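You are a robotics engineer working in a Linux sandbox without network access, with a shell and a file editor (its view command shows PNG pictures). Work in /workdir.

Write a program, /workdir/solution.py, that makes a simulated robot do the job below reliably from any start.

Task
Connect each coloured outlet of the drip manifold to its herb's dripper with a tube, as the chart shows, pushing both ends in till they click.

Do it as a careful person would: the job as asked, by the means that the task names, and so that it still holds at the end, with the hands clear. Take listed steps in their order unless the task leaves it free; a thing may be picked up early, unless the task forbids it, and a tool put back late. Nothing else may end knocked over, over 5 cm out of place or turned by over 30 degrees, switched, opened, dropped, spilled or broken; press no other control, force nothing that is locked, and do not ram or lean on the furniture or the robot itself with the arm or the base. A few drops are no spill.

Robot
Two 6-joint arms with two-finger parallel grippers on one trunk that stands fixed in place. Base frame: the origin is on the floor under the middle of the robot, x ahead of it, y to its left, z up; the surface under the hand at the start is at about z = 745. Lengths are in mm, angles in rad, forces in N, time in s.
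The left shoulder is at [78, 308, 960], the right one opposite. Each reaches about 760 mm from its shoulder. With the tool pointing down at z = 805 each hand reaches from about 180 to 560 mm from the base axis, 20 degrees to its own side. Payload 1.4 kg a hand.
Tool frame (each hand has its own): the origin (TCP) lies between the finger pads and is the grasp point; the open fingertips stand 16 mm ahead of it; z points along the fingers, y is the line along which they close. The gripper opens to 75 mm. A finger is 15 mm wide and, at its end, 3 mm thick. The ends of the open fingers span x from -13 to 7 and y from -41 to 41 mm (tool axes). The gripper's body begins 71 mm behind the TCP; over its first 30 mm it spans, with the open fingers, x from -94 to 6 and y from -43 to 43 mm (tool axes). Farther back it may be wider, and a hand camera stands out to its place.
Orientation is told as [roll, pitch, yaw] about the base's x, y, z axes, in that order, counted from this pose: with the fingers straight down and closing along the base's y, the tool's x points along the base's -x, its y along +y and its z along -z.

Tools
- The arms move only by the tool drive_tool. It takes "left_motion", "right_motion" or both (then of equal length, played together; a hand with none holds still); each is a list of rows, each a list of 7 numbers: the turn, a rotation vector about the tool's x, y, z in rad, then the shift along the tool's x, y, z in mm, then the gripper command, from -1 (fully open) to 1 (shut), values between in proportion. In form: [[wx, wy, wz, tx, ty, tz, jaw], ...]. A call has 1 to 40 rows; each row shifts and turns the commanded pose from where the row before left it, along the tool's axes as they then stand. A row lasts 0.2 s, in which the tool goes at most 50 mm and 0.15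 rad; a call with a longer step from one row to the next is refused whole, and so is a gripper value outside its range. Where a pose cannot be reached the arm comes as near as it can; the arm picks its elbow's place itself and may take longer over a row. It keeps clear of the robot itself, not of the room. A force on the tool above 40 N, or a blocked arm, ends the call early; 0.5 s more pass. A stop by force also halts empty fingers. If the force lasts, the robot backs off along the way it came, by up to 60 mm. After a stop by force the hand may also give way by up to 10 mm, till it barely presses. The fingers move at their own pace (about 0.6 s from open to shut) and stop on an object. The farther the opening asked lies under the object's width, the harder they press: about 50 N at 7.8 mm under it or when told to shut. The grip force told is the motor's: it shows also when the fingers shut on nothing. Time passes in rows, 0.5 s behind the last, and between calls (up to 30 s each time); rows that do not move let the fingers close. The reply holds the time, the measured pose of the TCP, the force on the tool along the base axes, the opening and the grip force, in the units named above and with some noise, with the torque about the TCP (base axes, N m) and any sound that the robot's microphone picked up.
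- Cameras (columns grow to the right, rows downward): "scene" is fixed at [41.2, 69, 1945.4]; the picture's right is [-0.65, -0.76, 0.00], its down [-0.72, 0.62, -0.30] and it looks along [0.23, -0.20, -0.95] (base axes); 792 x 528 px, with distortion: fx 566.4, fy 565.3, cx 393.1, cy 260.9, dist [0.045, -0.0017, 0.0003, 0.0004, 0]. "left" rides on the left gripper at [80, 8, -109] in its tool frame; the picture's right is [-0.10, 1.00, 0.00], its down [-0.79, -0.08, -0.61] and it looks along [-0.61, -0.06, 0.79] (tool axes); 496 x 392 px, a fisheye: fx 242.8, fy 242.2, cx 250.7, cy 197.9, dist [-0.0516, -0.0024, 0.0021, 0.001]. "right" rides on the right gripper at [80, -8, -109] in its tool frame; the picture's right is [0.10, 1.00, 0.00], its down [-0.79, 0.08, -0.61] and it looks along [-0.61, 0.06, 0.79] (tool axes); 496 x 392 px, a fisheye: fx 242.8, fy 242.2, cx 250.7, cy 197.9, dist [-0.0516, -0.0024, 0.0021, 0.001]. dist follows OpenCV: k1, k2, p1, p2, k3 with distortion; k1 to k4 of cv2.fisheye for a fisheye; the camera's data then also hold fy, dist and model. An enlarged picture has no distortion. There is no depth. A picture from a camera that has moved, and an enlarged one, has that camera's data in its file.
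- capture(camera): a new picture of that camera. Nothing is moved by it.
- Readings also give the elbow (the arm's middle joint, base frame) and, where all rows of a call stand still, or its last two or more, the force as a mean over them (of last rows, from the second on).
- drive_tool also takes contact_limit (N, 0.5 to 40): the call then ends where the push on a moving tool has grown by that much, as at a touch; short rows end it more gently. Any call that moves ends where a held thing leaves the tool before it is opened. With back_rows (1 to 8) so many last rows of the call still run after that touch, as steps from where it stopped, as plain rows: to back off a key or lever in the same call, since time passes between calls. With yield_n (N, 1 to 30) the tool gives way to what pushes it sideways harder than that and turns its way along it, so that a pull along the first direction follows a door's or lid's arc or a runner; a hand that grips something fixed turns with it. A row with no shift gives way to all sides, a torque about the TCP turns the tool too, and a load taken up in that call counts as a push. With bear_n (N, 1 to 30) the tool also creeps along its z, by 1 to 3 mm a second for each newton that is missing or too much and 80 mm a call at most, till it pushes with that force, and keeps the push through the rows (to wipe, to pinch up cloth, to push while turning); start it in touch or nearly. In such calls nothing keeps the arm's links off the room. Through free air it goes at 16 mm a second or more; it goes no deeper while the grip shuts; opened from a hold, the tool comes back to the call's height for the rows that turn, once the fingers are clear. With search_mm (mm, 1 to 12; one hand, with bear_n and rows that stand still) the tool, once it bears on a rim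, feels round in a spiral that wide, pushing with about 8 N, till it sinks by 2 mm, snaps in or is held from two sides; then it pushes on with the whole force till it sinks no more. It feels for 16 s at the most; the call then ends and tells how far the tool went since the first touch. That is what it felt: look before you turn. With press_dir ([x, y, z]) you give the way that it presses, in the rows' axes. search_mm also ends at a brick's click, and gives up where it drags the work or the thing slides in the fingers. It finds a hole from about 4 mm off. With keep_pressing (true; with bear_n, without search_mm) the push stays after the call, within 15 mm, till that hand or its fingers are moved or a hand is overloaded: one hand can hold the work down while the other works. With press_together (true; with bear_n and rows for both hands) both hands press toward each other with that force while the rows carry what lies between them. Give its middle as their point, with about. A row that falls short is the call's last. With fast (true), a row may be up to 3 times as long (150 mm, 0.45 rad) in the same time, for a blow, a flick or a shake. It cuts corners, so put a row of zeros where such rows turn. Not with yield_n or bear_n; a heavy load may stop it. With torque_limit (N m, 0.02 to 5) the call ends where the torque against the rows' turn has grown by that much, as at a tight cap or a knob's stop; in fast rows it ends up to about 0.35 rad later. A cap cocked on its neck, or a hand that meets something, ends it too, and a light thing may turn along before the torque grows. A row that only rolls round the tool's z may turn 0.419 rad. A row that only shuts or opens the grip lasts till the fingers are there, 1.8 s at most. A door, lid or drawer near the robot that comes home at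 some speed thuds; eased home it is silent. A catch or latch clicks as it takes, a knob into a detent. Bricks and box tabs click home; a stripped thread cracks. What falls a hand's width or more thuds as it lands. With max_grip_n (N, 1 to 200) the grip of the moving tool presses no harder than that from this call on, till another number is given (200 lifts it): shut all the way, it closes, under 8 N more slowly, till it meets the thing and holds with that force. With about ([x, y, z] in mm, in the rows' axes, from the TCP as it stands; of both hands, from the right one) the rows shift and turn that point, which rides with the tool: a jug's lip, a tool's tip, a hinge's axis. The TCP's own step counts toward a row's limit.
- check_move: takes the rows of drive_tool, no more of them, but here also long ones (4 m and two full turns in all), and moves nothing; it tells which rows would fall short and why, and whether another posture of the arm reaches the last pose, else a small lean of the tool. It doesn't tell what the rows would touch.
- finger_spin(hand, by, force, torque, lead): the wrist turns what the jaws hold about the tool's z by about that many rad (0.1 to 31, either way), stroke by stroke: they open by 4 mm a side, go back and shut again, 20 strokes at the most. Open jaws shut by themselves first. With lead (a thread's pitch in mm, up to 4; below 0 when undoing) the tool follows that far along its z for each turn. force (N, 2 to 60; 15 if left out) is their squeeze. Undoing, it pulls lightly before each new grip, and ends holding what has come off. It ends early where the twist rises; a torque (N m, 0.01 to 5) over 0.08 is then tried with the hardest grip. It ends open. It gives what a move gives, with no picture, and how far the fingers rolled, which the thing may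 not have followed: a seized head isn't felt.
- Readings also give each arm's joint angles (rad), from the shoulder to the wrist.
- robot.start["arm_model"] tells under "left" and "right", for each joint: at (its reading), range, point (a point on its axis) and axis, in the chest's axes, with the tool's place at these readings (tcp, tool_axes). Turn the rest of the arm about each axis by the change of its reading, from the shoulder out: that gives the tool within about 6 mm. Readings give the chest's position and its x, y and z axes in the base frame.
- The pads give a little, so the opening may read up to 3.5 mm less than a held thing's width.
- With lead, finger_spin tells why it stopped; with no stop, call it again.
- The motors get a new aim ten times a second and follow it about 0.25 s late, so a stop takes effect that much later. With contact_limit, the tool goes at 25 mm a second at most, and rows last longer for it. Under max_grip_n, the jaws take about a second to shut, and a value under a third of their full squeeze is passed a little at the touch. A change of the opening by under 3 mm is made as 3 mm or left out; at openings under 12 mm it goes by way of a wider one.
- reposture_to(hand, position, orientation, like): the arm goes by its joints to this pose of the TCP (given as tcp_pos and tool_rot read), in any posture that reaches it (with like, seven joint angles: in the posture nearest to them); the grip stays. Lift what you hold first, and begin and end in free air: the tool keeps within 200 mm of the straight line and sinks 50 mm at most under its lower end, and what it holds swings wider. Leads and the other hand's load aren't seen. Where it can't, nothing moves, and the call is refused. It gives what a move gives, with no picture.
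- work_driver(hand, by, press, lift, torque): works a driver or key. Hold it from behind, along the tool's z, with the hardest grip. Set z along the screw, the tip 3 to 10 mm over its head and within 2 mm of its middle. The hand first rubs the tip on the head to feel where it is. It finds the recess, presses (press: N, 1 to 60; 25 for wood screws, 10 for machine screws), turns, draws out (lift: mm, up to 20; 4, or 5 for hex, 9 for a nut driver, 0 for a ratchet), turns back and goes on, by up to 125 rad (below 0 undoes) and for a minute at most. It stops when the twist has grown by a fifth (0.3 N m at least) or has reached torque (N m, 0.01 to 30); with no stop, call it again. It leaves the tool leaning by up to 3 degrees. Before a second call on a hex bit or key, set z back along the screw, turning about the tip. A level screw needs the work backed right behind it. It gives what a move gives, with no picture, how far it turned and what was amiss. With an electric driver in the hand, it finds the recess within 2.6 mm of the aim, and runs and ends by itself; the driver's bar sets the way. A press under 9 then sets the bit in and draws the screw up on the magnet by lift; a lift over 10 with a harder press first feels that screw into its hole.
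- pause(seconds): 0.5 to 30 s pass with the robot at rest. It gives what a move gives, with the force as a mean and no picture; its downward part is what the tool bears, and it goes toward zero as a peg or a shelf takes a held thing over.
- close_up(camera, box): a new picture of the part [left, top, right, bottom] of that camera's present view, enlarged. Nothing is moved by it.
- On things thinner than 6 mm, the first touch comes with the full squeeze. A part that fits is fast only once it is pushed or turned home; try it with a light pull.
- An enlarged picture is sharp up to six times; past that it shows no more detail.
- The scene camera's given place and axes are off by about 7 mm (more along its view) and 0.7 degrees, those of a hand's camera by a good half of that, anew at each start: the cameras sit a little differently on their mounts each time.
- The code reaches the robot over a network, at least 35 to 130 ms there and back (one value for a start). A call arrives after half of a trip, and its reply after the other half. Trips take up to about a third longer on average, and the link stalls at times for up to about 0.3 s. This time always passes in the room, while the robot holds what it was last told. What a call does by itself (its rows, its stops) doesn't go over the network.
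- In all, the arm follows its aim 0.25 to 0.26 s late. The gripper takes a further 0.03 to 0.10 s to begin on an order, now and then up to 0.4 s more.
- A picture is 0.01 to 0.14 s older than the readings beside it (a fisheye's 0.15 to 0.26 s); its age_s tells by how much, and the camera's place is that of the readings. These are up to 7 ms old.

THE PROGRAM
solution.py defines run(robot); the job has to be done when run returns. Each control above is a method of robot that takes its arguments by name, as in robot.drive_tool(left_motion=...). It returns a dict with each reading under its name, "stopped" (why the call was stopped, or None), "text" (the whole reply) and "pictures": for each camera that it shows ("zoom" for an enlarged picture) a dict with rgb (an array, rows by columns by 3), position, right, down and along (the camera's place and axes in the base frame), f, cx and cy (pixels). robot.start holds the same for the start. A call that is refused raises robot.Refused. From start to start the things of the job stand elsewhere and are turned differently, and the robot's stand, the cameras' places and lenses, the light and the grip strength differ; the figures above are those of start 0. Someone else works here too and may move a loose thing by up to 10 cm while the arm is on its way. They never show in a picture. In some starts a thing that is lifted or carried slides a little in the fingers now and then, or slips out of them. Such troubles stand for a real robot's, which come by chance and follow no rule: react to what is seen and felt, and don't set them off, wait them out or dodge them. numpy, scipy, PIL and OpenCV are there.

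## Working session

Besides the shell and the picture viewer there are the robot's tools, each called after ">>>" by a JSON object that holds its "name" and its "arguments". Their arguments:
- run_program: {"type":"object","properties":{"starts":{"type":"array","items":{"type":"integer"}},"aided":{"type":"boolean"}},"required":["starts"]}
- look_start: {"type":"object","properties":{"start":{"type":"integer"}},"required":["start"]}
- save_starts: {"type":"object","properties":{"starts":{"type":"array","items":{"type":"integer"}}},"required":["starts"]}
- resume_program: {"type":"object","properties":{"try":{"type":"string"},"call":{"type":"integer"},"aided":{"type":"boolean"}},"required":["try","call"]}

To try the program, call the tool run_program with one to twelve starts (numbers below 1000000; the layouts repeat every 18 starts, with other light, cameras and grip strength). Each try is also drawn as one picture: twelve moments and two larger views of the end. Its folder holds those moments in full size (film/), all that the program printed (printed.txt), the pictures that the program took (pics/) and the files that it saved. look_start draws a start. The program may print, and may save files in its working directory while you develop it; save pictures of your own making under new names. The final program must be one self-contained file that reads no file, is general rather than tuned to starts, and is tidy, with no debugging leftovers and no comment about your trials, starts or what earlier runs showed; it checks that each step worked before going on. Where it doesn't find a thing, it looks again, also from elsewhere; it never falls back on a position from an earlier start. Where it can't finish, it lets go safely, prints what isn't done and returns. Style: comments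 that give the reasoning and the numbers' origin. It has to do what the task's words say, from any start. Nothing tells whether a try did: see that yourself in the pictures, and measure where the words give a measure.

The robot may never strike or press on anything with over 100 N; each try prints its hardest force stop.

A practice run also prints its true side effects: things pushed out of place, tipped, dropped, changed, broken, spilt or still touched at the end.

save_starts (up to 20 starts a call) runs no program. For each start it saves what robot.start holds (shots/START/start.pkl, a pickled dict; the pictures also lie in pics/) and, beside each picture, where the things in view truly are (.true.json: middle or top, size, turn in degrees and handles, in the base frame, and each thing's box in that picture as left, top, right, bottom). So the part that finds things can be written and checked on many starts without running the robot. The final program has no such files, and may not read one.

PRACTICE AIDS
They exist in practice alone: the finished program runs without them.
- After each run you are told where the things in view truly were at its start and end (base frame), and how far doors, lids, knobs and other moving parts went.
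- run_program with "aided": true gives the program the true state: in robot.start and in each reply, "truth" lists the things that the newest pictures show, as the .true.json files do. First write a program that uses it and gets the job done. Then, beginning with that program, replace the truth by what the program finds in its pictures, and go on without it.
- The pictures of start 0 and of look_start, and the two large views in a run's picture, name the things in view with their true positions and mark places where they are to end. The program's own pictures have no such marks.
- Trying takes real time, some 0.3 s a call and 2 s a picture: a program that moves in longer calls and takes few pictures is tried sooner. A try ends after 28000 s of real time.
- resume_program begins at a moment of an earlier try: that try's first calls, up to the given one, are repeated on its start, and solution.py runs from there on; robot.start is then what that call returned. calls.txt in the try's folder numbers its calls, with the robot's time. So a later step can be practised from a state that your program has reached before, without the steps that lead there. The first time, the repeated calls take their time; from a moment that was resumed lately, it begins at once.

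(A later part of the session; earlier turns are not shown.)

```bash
            self.attempt, arm.jaw = grasp_pose(connector, grasp), jaw_for(grasp.opening)
            self.travel(arm, self.above(arm, self.attempt, self.attempt.t[2] + height))
            connector = self.see_resting(arm, connector)
        for _ in range(3):
            connector = self.reach_for(arm, connector, grasp)
            seen = arm.pose.inverse() @ connector
            guesses = [held_as(slant_of(seen) + off * DEG, overhang_of(seen)) for off in (0, 10, -10)]
            arm.grip(JAW_SHUT, max_grip_n=200 if grasp.back < BODY_LENGTH else 25)
            self.held = guesses[0]
            if for_plugging and abs(arm.width - HELD_WIDTH) < 2:      # else a tube lies between pad and connector
                self.see_held(arm, guesses)
            fitting = abs(arm.width - HELD_WIDTH) < 2 and (holds_well(self.held) or not for_plugging)
            if fitting or (grasp.back > BODY_LENGTH and 1.5 < arm.width < 7):
                self.attempt = None
                return self.lift(arm, 35)
            say('  REGRASP', arm.width, self.robot.n)  #dbg
            self.held = None
            arm.grip(jaw_for(grasp.opening))
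            connector = self.see_resting(arm, connector)
        raise Trouble('the fingers get no good hold')

    def let_go(self, arm):
        self.held = None
        arm.grip(jaw_for(26))
        self.lift(arm, 60)

    def lower_toward(self, arm, goal, azimuth, reach):
        """Carries a loose tube to the goal so that it trails from there toward the azimuth.

        The hanging end is set down up to reach mm away, a bit too far, and drawn in: that leaves the tube straight.
        The tube has to leave the hand well off the vertical meanwhile, or it may flop to any side.
        """
        slant, leaving = abs(slant_of(self.held)) / DEG, -held_as(leaving_slant(self.held)).z
        R = goal.R @ rot(EY * max(0., lean_of(goal.R) - max(leaving_slant(self.held) - 55 * DEG, 0)))
        # So far the hanging end is out and down from the hand; a part of the tube lies between the fingers.
        hangs_out, hangs_down = np.interp(slant, [30, 75], [100, 150]), np.interp(slant, [20, 75], [210, 250])
        for out in np.arange(reach, 180, -20):
            spot = far = Pose([*(goal.t + out * heading(azimuth))[:2], TABLE], R)
            for _ in range(3):
                launch = far.R @ leaving * [1, 1, 0]
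                far = self.above(arm, Pose(spot.t - hangs_out * unit(launch), R), TABLE + hangs_down + 20)
            on_table = self.rig.inverse()(spot.t)[0] > -70
            if on_table and norm(launch) > 0.4 and norm((far.t + hangs_out * unit(launch) - spot.t)[:2]) < 10:
                break
        way = self.rig.inverse()(np.linspace(arm.pose.t, far.t, 12))
        height = TABLE + hangs_down + (230 if chord_distance(way, self.room.joined).min() < 110 else 90)
        say(f'  lower out {out:.0f} height {height - TABLE:.0f} far', self.rig.inverse()(far.t), f'launch {norm(launch):.2f} {azimuth_of(launch) / DEG:.0f}')  #dbg
        arm.move(self.above(arm, arm.pose, height), self.above(arm, far, height), speed=30)
        arm.move(far, speed=15)
        self.robot.pause(seconds=1.)      # the tube stops swinging
        self.robot.hanging(arm)  #dbg
        halfway = Pose(goal.t + 0.4 * (far.t - goal.t) * [1, 1, 0], R)
        arm.move(self.above(arm, halfway, goal.t[2] + 65), raised(goal, 15), goal, speed=20)

    def swing(self, arm, first, goal):
        """Carries the free end of a tube that is plugged in at first to the goal, over the arches.

        The higher the hand goes, the nearer it has to stay to the plug, or the tube would pull on that.
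        """
        anchor = self.rig(SOCKETS[first] + UP * BODY_LENGTH)

        def aloft(pose, within, height):
            out = (pose.t - anchor) * [1, 1, 0]
            nearer = Pose(pose.t - unit(out) * max(0., norm(out) - within), pose.R)
            return self.above(arm, nearer if arm.margin(nearer) > 0.02 else pose, anchor[2] + height)

        way = self.rig.inverse()(np.linspace(arm.pose.t, goal.t, 12))
        within, height = (115, 170) if chord_distance(way, self.room.joined).min() < 30 else (150, 120)
        arm.move(aloft(arm.pose, 185, 85), aloft(arm.pose, within, height), aloft(goal, within, height),
                 aloft(goal, 185, 85), goal, speed=25)
E
cat > src/j_plug.py <<'E'


# ---------------------------------------------------------------- plugging

class Plugging(Handling):
    """Pivoting a held connector, pushing it home, and pulling one out again."""

    def __init__(self, robot):
        super().__init__(robot)
        self.stand = None      # where the held connector has been carried

    def see_both(self, arm, socket, top, guesses=None):
        """Looks at the held connector and the socket in one picture, so that the camera's errors cancel. Returns
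        the socket's top."""
        view = self.see_held(arm, guesses or [self.held], top)
        guess, best = Pose(self.rig.t + top - self.rig(SOCKETS[socket]), self.rig.R), (0.35, top)
        for doubt in (1.5, 4.):
            reaches = np.array([1.7 * doubt, doubt, 1.2, 0.8, 0.5]) * view.pixels_per_mm(top)
            rig, quality, _ = fit_edges([view], rig_outline([socket], arm.hides()), guess, top,
                                        spread([doubt, doubt, doubt / 2], 0.2), reaches)
            best = max(best, (quality, rig(SOCKETS[socket])), key=lambda fit: fit[0])
            if quality > 0.65:
                break
        quality, top = best; note('both', view, conn=arm.pose @ self.held, rig=Pose(self.rig.t + top - self.rig(SOCKETS[socket]), self.rig.R), tool=arm.pose, w=arm.width); print(f'     socket q {quality:.2f}', top - self.rig(SOCKETS[socket]), 'tip', tool_axes(azimuth_of(-arm.pose.R[:, 0])).T @ ((arm.pose @ self.held)(TIP) - top) * [-1, 1, -1])  #dbg
        return best[1]

    def find_top(self, arm, socket):
        """The top of the socket that the hand has come to: first by the whole rig, then from close by."""
        view = arm.look()
        rig = arm.sight_rig(view) or self.rig
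        note('rig', view, rig=rig)  #dbg
        return self.see_both(arm, socket, rig(SOCKETS[socket]))

    def carry(self, arm, stand, goal, first):
        """Brings the held connector to the goal at a socket; first is where the tube's other end is plugged, if so.

        An arch may have sagged over the socket, so a plugged tube's end comes in from the far side and sweeps it back.
        """
        was, self.stand, self.attempt = self.stand, stand, goal
        say(f'  carry {stand.socket} yaw {wrap(stand.yaw) / DEG:.0f} az {wrap(stand.azimuth) / DEG:.0f} lean {lean_of(goal.R) / DEG:.0f} n={self.robot.n}', '' if first is None else f'need {tube_needed(self.room, first, *stand[:2]):.0f}')  #dbg
        if was and was.socket == stand.socket and np.all(np.abs(wrap(np.subtract(was, stand)[1:])) < [25 * DEG, 8 * DEG]):
            arm.move(goal, speed=15)
        elif first is None:
            self.lower_toward(arm, goal, stand.azimuth, 300)
        else:
            spare = np.clip(255 - tube_needed(self.room, first, stand.socket, stand.yaw), 0, 45)
            sides = [goal] + [Pose(goal.t + spare * heading(a) + 10 * UP, goal.R) for a in np.arange(0, 360, 45) * DEG]
            clear = chord_distance(self.rig.inverse()([pose.t for pose in sides]), self.room.joined)
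            costs = np.maximum(110 - clear, 0) / 25 + [norm(pose.t - goal.t) / 150 for pose in sides]
            self.swing(arm, first, cheapest(zip(costs, sides), lambda pose: self.room.cost(arm, pose, HELD_WIDTH))[1] or goal)
            arm.move(goal, speed=15)
        self.robot.film()  #dbg

    # ------------------------------------------------------------ setting the connector upright

    def pivot(self, arm, top, lean, wanted, depth):
        """Turns the connector between the pads toward the wanted slant. Returns the socket's top and the last push.

        With a light grip, the spigot's tip is held against the socket's side, depth mm under its top, while the hand
        swings over it. The pads' friction is unknown, so the push grows by what each step has fallen short.
        """
        held, way = self.held, np.sign(slant_of(self.held) - wanted)
        ahead, R = way * heading(self.stand.yaw), tool_axes(self.stand.yaw, lean)
        hinge, lever = held([0, 0, -overhang_of(held)]), overhang_of(held) + SPIGOT_LENGTH
        rest = top + ahead * (SOCKET_SIZES[self.stand.socket][0] + 1.5) - UP * depth
        at_tilt = lambda tilt: Pose(rest + lever * (np.sin(tilt) * ahead + np.cos(tilt) * UP) - R @ hinge, R)
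        tilt, last = way * (slant_of(held) - lean), max(way * (wanted - lean) - 4 * DEG, -18 * DEG)      # it springs back
        start = Pose(at_tilt(tilt).t + 4 * ahead, R)
        arm.settle(raised(start, 12), 2., speed=15)
        arm.move(start, speed=8)
        arm.grip(JAW_SHUT, max_grip_n=3)
        push = 1.
        for _ in range(12):
            pose = at_tilt(max(tilt - 14 * DEG, last))
            arm.move(pose, speed=6, force=-push * ahead, at=hinge)
            short = (arm.pose(hinge) - pose(hinge)) @ ahead
            tilt = np.arcsin(np.clip((arm.pose(hinge) - rest) @ ahead / lever, -1, 1))
            print(f'  pivot push {push:.1f} short {short:.1f} tilt {tilt / DEG:.0f}/{last / DEG:.0f} dz {(arm.pose(hinge) - at_tilt(tilt)(hinge))[2]:.1f} give {arm.give(ahead, hinge):.1f}', arm.force, self.robot.grip)  #dbg
            if tilt < last + 3 * DEG or push >= 7:      # a harder push only shifts the connector in the pads
                break
            push = float(np.clip(push + short / arm.give(ahead, hinge), 0, 7))
        arm.grip(JAW_SHUT, max_grip_n=200)
        arm.move(Pose(arm.pose.t + 3 * ahead, R), Pose(arm.pose.t + 3 * ahead + 14 * UP, R), speed=10, free=False)
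        turned = [held_as(lean + way * (tilt + more * DEG)) for more in (4, -4, 18)]
        turned = [Pose(hinge + overhang_of(held) * guess.z, guess.R) for guess in turned]
        return self.see_both(arm, self.stand.socket, top, turned + [held] if push > 0.5 else [held] + turned), push

    def straighten(self, arm, stations, first, wanted, suits):
        """Takes the connector to the best of these stations and pivots it there till its slant suits."""
        _, stand, lean = best_pivoting(self.room, arm, stations, slant_of(self.held), wanted)
        if stand is None:
            raise Trouble('there is no socket to pivot the connector at')
        R, way = tool_axes(stand.yaw, lean), np.sign(slant_of(self.held) - wanted)
        beside = self.rig(SOCKETS[stand.socket]) + 18 * way * heading(stand.yaw) + 14 * UP
        self.carry(arm, stand, Pose(beside - R @ self.held(TIP), R), first)
        top, depth = self.find_top(arm, stand.socket), 5.5
        for _ in range(4):
            before = slant_of(self.held)
            top, push = self.pivot(arm, top, lean, wanted, depth)
            if suits(slant_of(self.held)):
                return
            unmoved = abs(slant_of(self.held) - before) < 5 * DEG
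            depth += 1.5 * (unmoved and push < 1)      # the tip has passed over the socket
            lean = best_pivoting(self.room, arm, [(0, stand)], slant_of(self.held), wanted)[2]
            if lean is None or not holds_well(self.held, 2.5) or (unmoved and push >= 7):
                break
        raise Trouble('the connector does not turn in the fingers')

    # ------------------------------------------------------------ pushing it home

    def touch(self, arm, point):
        """Sets the tip down at this point with a light push."""
        arm.settle(plug_pose(point, self.stand.yaw, self.held, 3.), 1., speed=10)
        arm.move(plug_pose(point, self.stand.yaw, self.held, -3.), speed=4, force=-UP * 6., at=self.held(TIP))

    def top_by_touch(self, arm, top):
        """The socket's top, given that the tip rests on it, or None if the picture does not bear that out.

        A picture tells little along its line of sight; here the touch tells that.
        """
        before, seen = self.held, self.see_both(arm, self.stand.socket, top)
        ray = unit(top - self.room.calibration.camera(arm, arm.q).t)
        own_ray = arm.pose.R.T @ ray
        self.held = Pose(self.held.t - own_ray * ((self.held(TAIL / 3) - before(TAIL / 3)) @ own_ray), self.held.R)
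        tip = (arm.pose @ self.held)(TIP)
        touched = seen + ray * (tip - seen)[2] / ray[2]
        print('  touch: top-tip', (touched - tip) @ tool_axes(self.stand.yaw) * [-1, 1, -1], 'moved', touched - top, self.robot.near(tip))  #dbg
        return touched if norm(touched - tip) < 11 and norm(touched - top) < 9 else None

    def enter(self, arm, top, clicks):
        """Sets the spigot into the hole, where it sinks by 4 mm before the seal holds it back.

        The tip first touches the flat top beyond the hole. That gives the height to tell the sinking by.
        """
        arm.move(plug_pose(top, self.stand.yaw, self.held, 7.), speed=15)
        top, tip, level = self.see_both(arm, self.stand.socket, top), self.held(TIP), None
        entered = lambda: arm.clicks > clicks or (level is not None and 2.3 < level - arm.pose(tip)[2] < 7)
        for _ in range(8):
            self.touch(arm, top if level else top + 5.5 * heading(self.stand.yaw))
            for stirred in (False, True):
                print('  entry drop', level and round(level - arm.pose(tip)[2], 1), self.robot.near(arm.pose(tip)))  #dbg
                if entered():
                    return
                touched = self.top_by_touch(arm, top)
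                top = top if touched is None else touched
                miss = top - (arm.pose @ self.held)(TIP)
                if stirred or touched is None or level is None or norm(miss) > 3.5:
                    break
                # Friction holds the tip on the hole's edge unless the push leans toward the hole.
                leans = azimuth_of(miss) + np.array([0, 60, 120, 180, 240, 300, 0]) * DEG
                arm.stir(plug_pose(top, self.stand.yaw, self.held, -2.),
                         [2.5 * heading(a) - 4 * UP for a in leans] + [-6 * UP], self.held(TIP))
            if touched is not None and norm(miss) > 3:
                level = arm.pose(tip)[2]
            arm.move(raised(arm.pose, 15 if touched is None else 5), speed=10, free=False)
            top = self.see_both(arm, self.stand.socket, top) if touched is None else top
        raise Trouble('the spigot does not find the hole')

    def plug(self, arm):
        """From a little above the socket to the click; then the hand lets go and backs off."""
        top, clicks = self.find_top(arm, self.stand.socket), arm.clicks
        if not holds_well(self.held, 2.5):
            raise Trouble('the connector has slid in the fingers')
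        self.enter(arm, top, clicks)
        entered, tip = arm.pose, self.held(TIP)
        try:
            for force in PUSHES:
                if arm.clicks == clicks:
                    arm.move(plug_pose(arm.pose(tip), self.stand.yaw, self.held, 0.), speed=10, force=-UP * force, at=tip)
                    print('  press', force, arm.force, self.robot.near(arm.pose.t))  #dbg
        finally:
            if arm.clicks > clicks:
                self.room.filled.add(self.stand.socket)
            # Before the fingers open, the push is taken off; the connector has gone in by 6 mm at most.
            arm.move(raised(entered, max(arm.pose.t[2] - entered.t[2], -6)), speed=12, force=-UP * 1., at=tip)
        if arm.clicks == clicks:
            raise Trouble('the connector does not click')
        self.see_both(arm, self.stand.socket, top); say(f'  plugged {self.stand.socket} n={self.robot.n} t={self.robot.t}')  #dbg
        self.room.failures, self.attempt = [], None
        self.let_go(arm)

    def install(self, arm, stands, first=None):
        """Sets the held connector upright and plugs it in one of these stands. As long as it sits well in the hand,
        a failure is met with another station or yaw."""
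        stations = loose_stations(self.room) if first is None else tethered_stations(self.room, first)
        self.stand = None
        for tries_left in range(5)[::-1]:
            try:
                least, stand, wanted = best_plugging(self.room, arm, stands)
                if stand is None:
                    raise Trouble('the socket cannot be reached')
                suits = lambda slant: slant < 33 * DEG and best_plugging(self.room, arm, stands, slant)[0] < least + 1
                if not suits(slant_of(self.held)):
                    self.straighten(arm, [(cost + 0.4, station) for cost, station in stations]
                                    + [(0 if first is None else 0.5, stand)], first, wanted, suits)
                staying = [(cost + 0.3 * (stand != self.stand), stand) for cost, stand in stands]
                stand = best_plugging(self.room, arm, staying, slant_of(self.held))[1]
                self.carry(arm, stand, plug_pose(self.rig(SOCKETS[stand.socket]), stand.yaw, self.held, 16.), first)
                return self.plug(arm)
            except Trouble as trouble:
                say('  AGAIN', trouble, self.robot.n); self.robot.film()  #dbg
                if not tries_left or not self.attempt or self.stand.socket in self.room.filled or arm.width < 9:
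                    raise
            self.note_failure()
            arm.grip(JAW_SHUT, max_grip_n=200)
            self.lift(arm, 35)
            self.see_held(arm, [self.held])
            if not holds_well(self.held, 2.5):
                raise Trouble('the connector has slid in the fingers')

    def unplug(self, arm, stand, slant):
        """Pulls the connector out of a socket, with a pull that grows till it comes."""
        held, arm.jaw = held_as(slant), jaw_for(40)
        self.attempt = plug_pose(self.rig(SOCKETS[stand.socket]), stand.yaw, held)
        self.travel(arm, raised(self.attempt, 50))
        pose = plug_pose((arm.sight_rig(arm.look()) or self.rig)(SOCKETS[stand.socket]), stand.yaw, held)
        arm.settle(pose, 1.5, speed=10)
        arm.grip(JAW_SHUT, max_grip_n=200)
        self.see_held(arm, [held])
        if not holds_well(self.held, 1.):
            raise Trouble('the fingers get no good hold')
        pose, pops = arm.pose, arm.pops
        try:
            for force in (8., *PUSHES):
                if arm.pops == pops and arm.pose.t[2] < pose.t[2] + 0.3 * force + 8:
                    arm.move(raised(pose, 4), speed=10, force=UP * force, at=self.held(TIP))
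        finally:
            if arm.pops > pops or arm.pose.t[2] > pose.t[2] + 18:
                self.room.filled.discard(stand.socket)
            arm.pops = pops      # this one was meant
        if stand.socket in self.room.filled:
            arm.move(pose, speed=10, free=False)
            self.let_go(arm)
            raise Trouble('the connector does not come out')
        arm.move(raised(pose, 35), speed=15, free=False)
        self.see_held(arm, [self.held])
E
cat > src/k_job.py <<'E'


# ---------------------------------------------------------------- the job

# Places to look for loose tubes, in the rig's frame: beside its ends first, then all around it.
BESIDE = [(-10, 335), (-10, -335)]
ELSEWHERE = [(20, -110), (20, 110), (200, 400), (200, -400), (0, 520), (0, -520), (150, 110), (150, -110)]
MOST_SETBACKS = 14      # for one tube; then the others go first


class Job(Plugging):
    """Finds the rig, reads the chart and connects one tube after the other."""

    def __init__(self, robot):
        super().__init__(robot)
        self.loose = []           # connectors of loose tubes, as last seen
        self.laid = {}            # for a socket, the azimuth in which its tube's free end should lie
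        self.spoilt = []          # sockets and azimuths where a free end could not be had
        self.prospects = {}       # for a pair, what it would cost each arm to start its tube

    # ------------------------------------------------------------ getting to know the table

    def survey(self):
        """Finds the rig from above, then lets each hand see it in several postures to calibrate its arm."""
        for arm in self.arms:
            arm.drive(arm.path_through([PARKED], 45))
        scene = View(self.robot.capture(camera='scene')['pictures']['scene'])
        rig, clarity = search_rig(scene)
        print('rig', rig.t, clarity); self.robot.box = scene.box_around(rig([50, 0, 80]), 400)  #dbg
        self.room = Room(Calibration(rig))
        for arm in self.arms:
            arm.calibration = self.room.calibration
        for arm, side in zip(self.arms, (1, -1)):
            for y, x, z, yaw, lean in ((110, 60, 205, 0, 5), (170, 20, 130, -100, 10), (-60, 70, 175, 50, 30),
                                       (150, 0, 120, 0, -25), (100, 20, 140, 80, 20)):
                poses = (Pose(self.rig([x, side * (y + out), z]), tool_axes(side * yaw * DEG, lean * DEG))
                         for out in np.arange(0, 400, 25))
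                pose = next((pose for pose in poses if self.room.cost(arm, pose, 75.) < 0.5), None)
                if pose:
                    self.travel(arm, pose, TABLE + 200)
                    view = arm.look()
                    r = arm.sight_rig(view)
                    note('survey', view, rig=r)  #dbg
            self.look_for_loose([(-10, side * 335)])

    def look_for_loose(self, places):
        """Adds the loose tubes' connectors that are seen about these places."""
        within_reach = lambda point: any(norm((point - arm.kin.base)[:2]) < 540 for arm in self.arms)
        for x, y in places:
            target = self.rig([x, y, 0])
            try:
                arm, view = self.look_at(target, 0., arm=self.arms[int(y < 0)] if abs(y) > 300 else None)
            except Trouble:
                continue
            for connector in self.connectors_in(arm, view, lambda p: within_reach(p) and norm(p - target) < 230):
                if all(norm(middle_of(connector) - middle_of(other)) > 13 for other in self.loose):
                    self.loose.append(connector)
        print('loose', [(*self.rig.inverse()(c.t).round().astype(int).tolist(), round(azimuth_of(-c.z) / DEG)) for c in self.loose])  #dbg

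    # ------------------------------------------------------------ the first end

    def landings(self, room, first, second):
        """landing_costs, with some more beside other connectors and where it has gone wrong before."""
        costs = landing_costs(room.changed([first]), self.arms, first, second)
        for i, azimuth in enumerate(AZIMUTHS):
            middle = middle_of(landing(room, first, azimuth))
            costs[i] += tightness(min((norm(middle_of(c) - middle) for c in self.loose), default=np.inf), 0, 45)
        for socket, azimuth in self.spoilt:
            costs += (socket == first) * (0.7 + 1.5 * (np.abs(wrap(AZIMUTHS - azimuth)) < 12 * DEG))
        return costs

    def first_stands(self, room, pair):
        return [stand for first, second in (pair, pair[::-1])
                for stand in starting_stands(room, first, self.landings(room, first, second))]

    def choose_tube(self, pairs, stands):
        """The arm and the loose connector for the first of these pairs, so that the later ones get theirs too.

        Also tells whether that connector has to be moved to a better place first.
        """
        room = self.room
        for pair in pairs:
            if pair == pairs[0] or pair not in self.prospects:
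                options = stands if pair == pairs[0] else self.first_stands(room, pair)
                self.prospects[pair] = [starting_cost(room, arm, options) for arm in self.arms]
            room = room.changed(pair)
        taking = np.array([[best_grasp(self.room, arm, c)[0] for c in self.loose] for arm in self.arms])
        starting = np.array([self.prospects[pair] for pair in pairs]).T
        apart = np.array([[norm(self.rig(SOCKETS[pair[0]]) - c.t) for c in self.loose] for pair in pairs])
        costs = np.minimum(starting[:, :, None] + np.minimum(taking, 7.)[:, None, :] + apart / 300, 100.)
        chosen = dict(zip(*linear_sum_assignment(costs.min(0) - 100. * (np.arange(len(pairs)) == 0)[:, None])))
        if 0 not in chosen or costs[:, 0, chosen[0]].min() >= 100:
            raise Trouble('no loose tube is within reach')
        which = costs[:, 0, chosen[0]].argmin()
        return self.arms[which], self.loose.pop(chosen[0]), taking[which, chosen[0]] == np.inf

    def start_tube(self, pairs, setbacks):
        """Plugs a loose tube in at one socket of the first pair; one that lies badly is only moved for now."""
        if setbacks or not self.loose:
            self.loose = []
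            self.look_for_loose(BESIDE)
            if setbacks % 3 == 2 or len(self.loose) < len(pairs):
                self.look_for_loose(ELSEWHERE)
        stands = self.first_stands(self.room, pairs[0])
        arm, connector, lies_badly = self.choose_tube(pairs, stands)
        say('TUBE', pairs[0], arm.hand, np.round(self.prospects[pairs[0]], 1), self.rig.inverse()(connector.t), self.robot.n, self.robot.t)  #dbg
        if lies_badly:
            self.move_end(connector)
            self.loose = []
        else:
            self.take(arm, connector)
            self.install_first(arm, stands)

    def install_first(self, arm, stands):
        try:
            self.install(arm, stands)
        finally:
            if self.stand:
                self.laid[self.stand.socket] = self.stand.azimuth + 0.35 * wrap(self.stand.yaw - self.stand.azimuth)

    def move_end(self, connector, first=None):
        """Takes a connector that lies badly in any way, and puts it down in a better place."""
        arm = min(self.arms, key=lambda arm: any_grasp(self.room, arm, connector)[0])
        say('MOVE', arm.hand, self.robot.n)  #dbg
        self.take(arm, connector, for_plugging=False)
        self.put_down(arm, first)

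    def put_down(self, arm, first):
        """Lays the held end where it can be taken well; first is where the tube's other end is plugged in, if so."""
        if first is None:
            bed, pose = best_bed(self.room, arm, self.arms, self.held, self.loose)
        else:
            costs = self.landings(self.room, first, self.partner(first))
            now = azimuth_of(arm.pose.t - self.rig(SOCKETS[first]))
            costs = (np.roll(costs, 1) + costs + np.roll(costs, -1)) / 3 + np.minimum(laying_costs(self.room, first), 4) \
                + (wrap(AZIMUTHS - now) / (150 * DEG)) ** 2
            beds = [(min(cost, 50), landing(self.room, first, azimuth)) for cost, azimuth in zip(costs, AZIMUTHS)]
            bed, pose = best_release(self.room, arm, self.held, [bed for bed in beds if lands_freely(self.room, bed[1])])
        if pose is None:
            raise Trouble('there is no place to put the tube')
        say('  put down at', self.rig.inverse()(bed.t), round(azimuth_of(-bed.z) / DEG), self.robot.n)  #dbg
        self.attempt = pose
        if first is None:
            self.lower_toward(arm, pose, azimuth_of(-bed.z), 340)
        else:
            self.laid[first] = azimuth_of(bed.z)
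            self.swing(arm, first, pose)
        self.attempt = None
        self.let_go(arm)

    # ------------------------------------------------------------ the second end

    def partner(self, socket):
        return next(sum(pair) - socket for pair in self.room.pairs if socket in pair)

    def find_free_end(self, first, arm):
        """The other connector of the tube that is plugged in at first. The tube leads from its tail to the socket."""
        anchor = self.rig(SOCKETS[first])

        def lay_there_before(c):
            return any(norm(middle_of(c) - middle_of(other)) < 14 and c.z @ other.z > 0.8 for other in self.loose)

        def is_new(c):
            """Within the tube's length of the plug, and none of the loose tubes' connectors."""
            return norm(c([0, 0, -60]) - anchor) < 240 and np.abs(self.rig.inverse()(c.t)[1]) < 250 + 200 * (c.z[2] < -0.2) \
                and not lay_there_before(c)

        def unlike(c):
            out = (middle_of(c) - anchor) * [1, 1, 0]
            askew = norm(cross(unit(out), c.z * [1, 1, 0])) + 2 * max(0., -unit(out) @ c.z)
            return max(0., norm(out) - 270) / 25 + max(0., 170 - norm(out)) / 120 + 1.5 * askew + 0.3 * (c.z[2] > -0.2) \
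                + 2 * lay_there_before(c)

        seen = []
        for turn, reach in ((0, 1), (0, 0.5), (60, 0.9), (-60, 0.9), (120, 0.9), (-120, 0.9), (180, 0.9)):
            azimuth = self.laid[first] + turn * DEG
            target = anchor + reach * SPAN[first >= COUNT] * heading(azimuth)
            try:
                arm, view = self.look_at(np.array([*target[:2], TABLE]), azimuth + np.pi, arm=arm)
            except Trouble:
                continue
            seen += self.connectors_in(arm, view, lambda point: norm((point - anchor)[:2]) < 350)
            print('  candidates', [(round(float(unlike(c)), 1), *self.rig.inverse()(c.t).round().astype(int).tolist()) for c in seen])  #dbg
            if min(map(unlike, seen), default=1) < 1:
                return min(seen, key=unlike)
        return min(filter(is_new, seen), key=unlike, default=None)

    def finish_tube(self, first, setbacks):
        """Takes the free end of the tube that is plugged in at first and plugs it in. Where that cannot be done or
        keeps failing, the end is moved, and as a last resort the tube is pulled out and laid anew."""
        second = self.partner(first)
        finishing = {arm: finishing_cost(self.room, arm, first, second) for arm in self.arms}
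        cost = lambda arm, c: best_grasp(self.room, arm, c)[0] + finishing[arm]
        expected = landing(self.room, first, self.laid[first])
        connector = self.find_free_end(first, min(self.arms, key=lambda arm: min(cost(arm, expected), 9 + finishing[arm])))
        if connector is None or setbacks % 5 == 4 or min(finishing.values()) == np.inf:
            return self.lay_again(first, second)
        arm = min(self.arms, key=lambda arm: cost(arm, connector))
        d = connector.t - self.rig(SOCKETS[first]); say(' E2', arm.hand, self.robot.n, 'landed', round(norm(d[:2])), 'err', round(wrap(azimuth_of(d) - self.laid[first]) / DEG), 'tilt', round(tilt_of(connector) / DEG), 'askew', round(wrap(azimuth_of(connector.z) - azimuth_of(d)) / DEG), 'cost', round(cost(arm, connector), 1))  #dbg
        self.laid[first] = azimuth_of(connector.t - self.rig(SOCKETS[first]))
        if cost(arm, connector) < np.inf:
            self.take(arm, connector)
            return self.install(arm, tethered_stands(self.room, first, second), first)
        if min(any_grasp(self.room, arm, connector)[0] for arm in self.arms) == np.inf:
            return self.lay_again(first, second)
        self.spoilt.append((first, self.laid[first]))
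        self.move_end(connector, first)

    def lay_again(self, first, second):
        self.spoilt.append((first, self.laid[first]))
        room = self.room.changed(emptied=[first])
        room.failures, stands = self.room.failures, self.first_stands(room, (first, second))
        holds = [((turn / (25 * DEG)) ** 2, Stand(first, self.laid[first] + turn, self.laid[first]))
                 for turn in np.arange(-70, 71, 10) * DEG]
        pulls = {arm: best_plugging(room, arm, holds) for arm in self.arms}
        cost, arm = cheapest([(pulls[arm][0], arm) for arm in self.arms], lambda arm: min(starting_cost(room, arm, stands), 50))
        if arm is None:
            raise Trouble('the tube cannot be pulled out')
        say('RELAY', arm.hand, cost, self.robot.n)  #dbg
        self.unplug(arm, *pulls[arm][1:])
        self.install_first(arm, stands)

    # ------------------------------------------------------------ all of it

    def recover(self, pair):
        """After a step that failed: whatever the hand still holds is put down, and the hand goes up.

        A loose tube is let go on the table only: dropped, it might end on the floor. Where the way up is barred, the
        camera has caught under an arch, and the hand backs out toward its palm's side.
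        """
        arm, plugged = self.working, self.room.filled & set(pair)
        self.note_failure()
        for tries in range(5 if arm else 0):
            try:
                if tries:
                    arm.move(Pose(arm.pose.t - 25 * tries * unit(arm.pose.R[:, 0] * [1, 1, 0]), arm.pose.R), speed=15, free=False)
                if self.held and arm.width > 1.5 and not self.grips_plug(arm) and tries < 4:
                    arm.grip(JAW_SHUT, max_grip_n=200 if arm.width > 9 else 25)
                    self.lift(arm, 30)
                    self.put_down(arm, min(plugged, default=None))
                else:
                    self.let_go(arm)
                return arm.move(self.above(arm, arm.pose, CLEAR_HEIGHT), speed=25)
            except Trouble as trouble:
                say('  recover:', trouble, self.robot.n)  #dbg
                self.note_failure()

    def grips_plug(self, arm):
        return any(norm(arm.pose(PINCH) - self.rig(SOCKETS[i]) - OVERHANG * UP) < 15 for i in self.room.filled)

    def inspect(self):
        """Looks whether the plugs are still in their sockets."""
        say('POP inspection')  #dbg

    def connect_all(self):
        """The inner tubes go first, so that the hand always has a free side; one that is half done before all."""
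        pairs = sorted(self.room.pairs, key=lambda pair: min(abs(SOCKETS[pair[0], 1]) * 99, abs(SOCKETS[pair[1], 1]) + 0.1 * abs(SOCKETS[pair[0], 1]) + 1))
        setbacks = dict.fromkeys(pairs, 0)
        while True:
            if any(arm.pops for arm in self.arms):
                self.inspect()
                for arm in self.arms:
                    arm.pops = 0
            waiting = [pair for pair in pairs if pair not in self.room.joined and setbacks[pair] < MOST_SETBACKS]
            if not waiting:
                return
            pair = max(waiting, key=lambda pair: len(self.room.filled & set(pair)))
            plugged, count = self.room.filled & set(pair), len(self.room.filled)
            try:
                if plugged:
                    self.finish_tube(*plugged, setbacks[pair])
                else:
                    self.start_tube(waiting, setbacks[pair])
            except Trouble as trouble:
                say('TROUBLE', trouble, self.robot.n); self.robot.film(); self.robot.trouble()  #dbg
                self.recover(pair)
            setbacks[pair] += len(self.room.filled) <= count
E
python - <<'E'
p='/workdir/src/z_dbg.py'; s=open(p).read()
s=s.replace("    def trouble(s):","""    def hanging(s, arm):
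        if not s.truth: return
        s.capture(camera='scene'); R=tool_axes(azimuth_of(-arm.pose.R[:,0]))
        print('  hanging', [((np.array(t['centre'])-arm.pose.t)@R*[-1,1,-1]).round().tolist()+[t['centre'][2]] for t in s.truth if 'conn' in t['name'] and 60<norm((np.array(t['centre'])-arm.pose.t)[:2])<260 and abs(t['centre'][2]-752)>1.5 and t['centre'][2] not in (807,855)])
    def trouble(s):""")
s=s.replace("'END','POP','READ'","'END','POP','READ'")
open(p,'w').write(s)
E
cat > exp.py <<'E'
MAX_TROUBLES=8
M=[1,0,4,2,3,6,5]
def run(robot):
    robot=Spy(robot); J=None
    try:
        J=Job(robot); J.survey(); J.room.pairs=[(o,7+d) for o,d in enumerate(M)]
        J.connect_all()
        if J.working: J.park(J.working)
        robot.film()
    except Enough: pass
    finally: say('END', J.room and len(J.room.filled), 'cpu', round(_time.process_time())); save_log()
E
cp exp.py exp_job.py; sh mk.sh; python -m pyflakes solution.py 2>&1 | head
```

```text
python3.13: No module named pyflakes
```

```bash
cd /workdir; ls; wc -l src/*.py; cat mk.sh; cat exp.py
```

```text
__pycache__
dev.py
exp.py
exp_body.py
exp_job.py
exp_lay.py
held_cases.pkl
lg.sh
mk.sh
mont.py
old
pics
runs
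shots
sn.py
sn2.py
solution.py
src
start0
t1.py
t10.py
t11.py
t12.py
t13.py
t14.py
t15.py
t16.py
t17.py
t18.py
t19.py
t2.py
t20.py
t21.py
t22.py
t23.py
t24.py
t25.py
t26.py
t3.py
t30.py
t31.py
t32.py
t33.py
t34.py
t35.py
t36.py
t37.py
t38.py
t39.py
t4.py
t5.py
t6.py
t7.py
t8.py
t9.py
v
   134 src/a_geom.py
    74 src/b_cam.py
   104 src/c_fit.py
   140 src/d_rig.py
   306 src/e_conn.py
   255 src/f_arm.py
   134 src/g_room.py
   312 src/h_plan.py
   212 src/i_steps.py
   236 src/j_plug.py
   277 src/k_job.py
    44 src/z_dbg.py
  2228 total
cd /workdir; cat src/[a-y]_*.py src/z_dbg.py exp.py > solution.py; python -m py_compile solution.py
MAX_TROUBLES=8
M=[1,0,4,2,3,6,5]
def run(robot):
    robot=Spy(robot); J=None
    try:
        J=Job(robot); J.survey(); J.room.pairs=[(o,7+d) for o,d in enumerate(M)]
        J.connect_all()
        if J.working: J.park(J.working)
        robot.film()
    except Enough: pass
    finally: say('END', J.room and len(J.room.filled), 'cpu', round(_time.process_time())); save_log()
```

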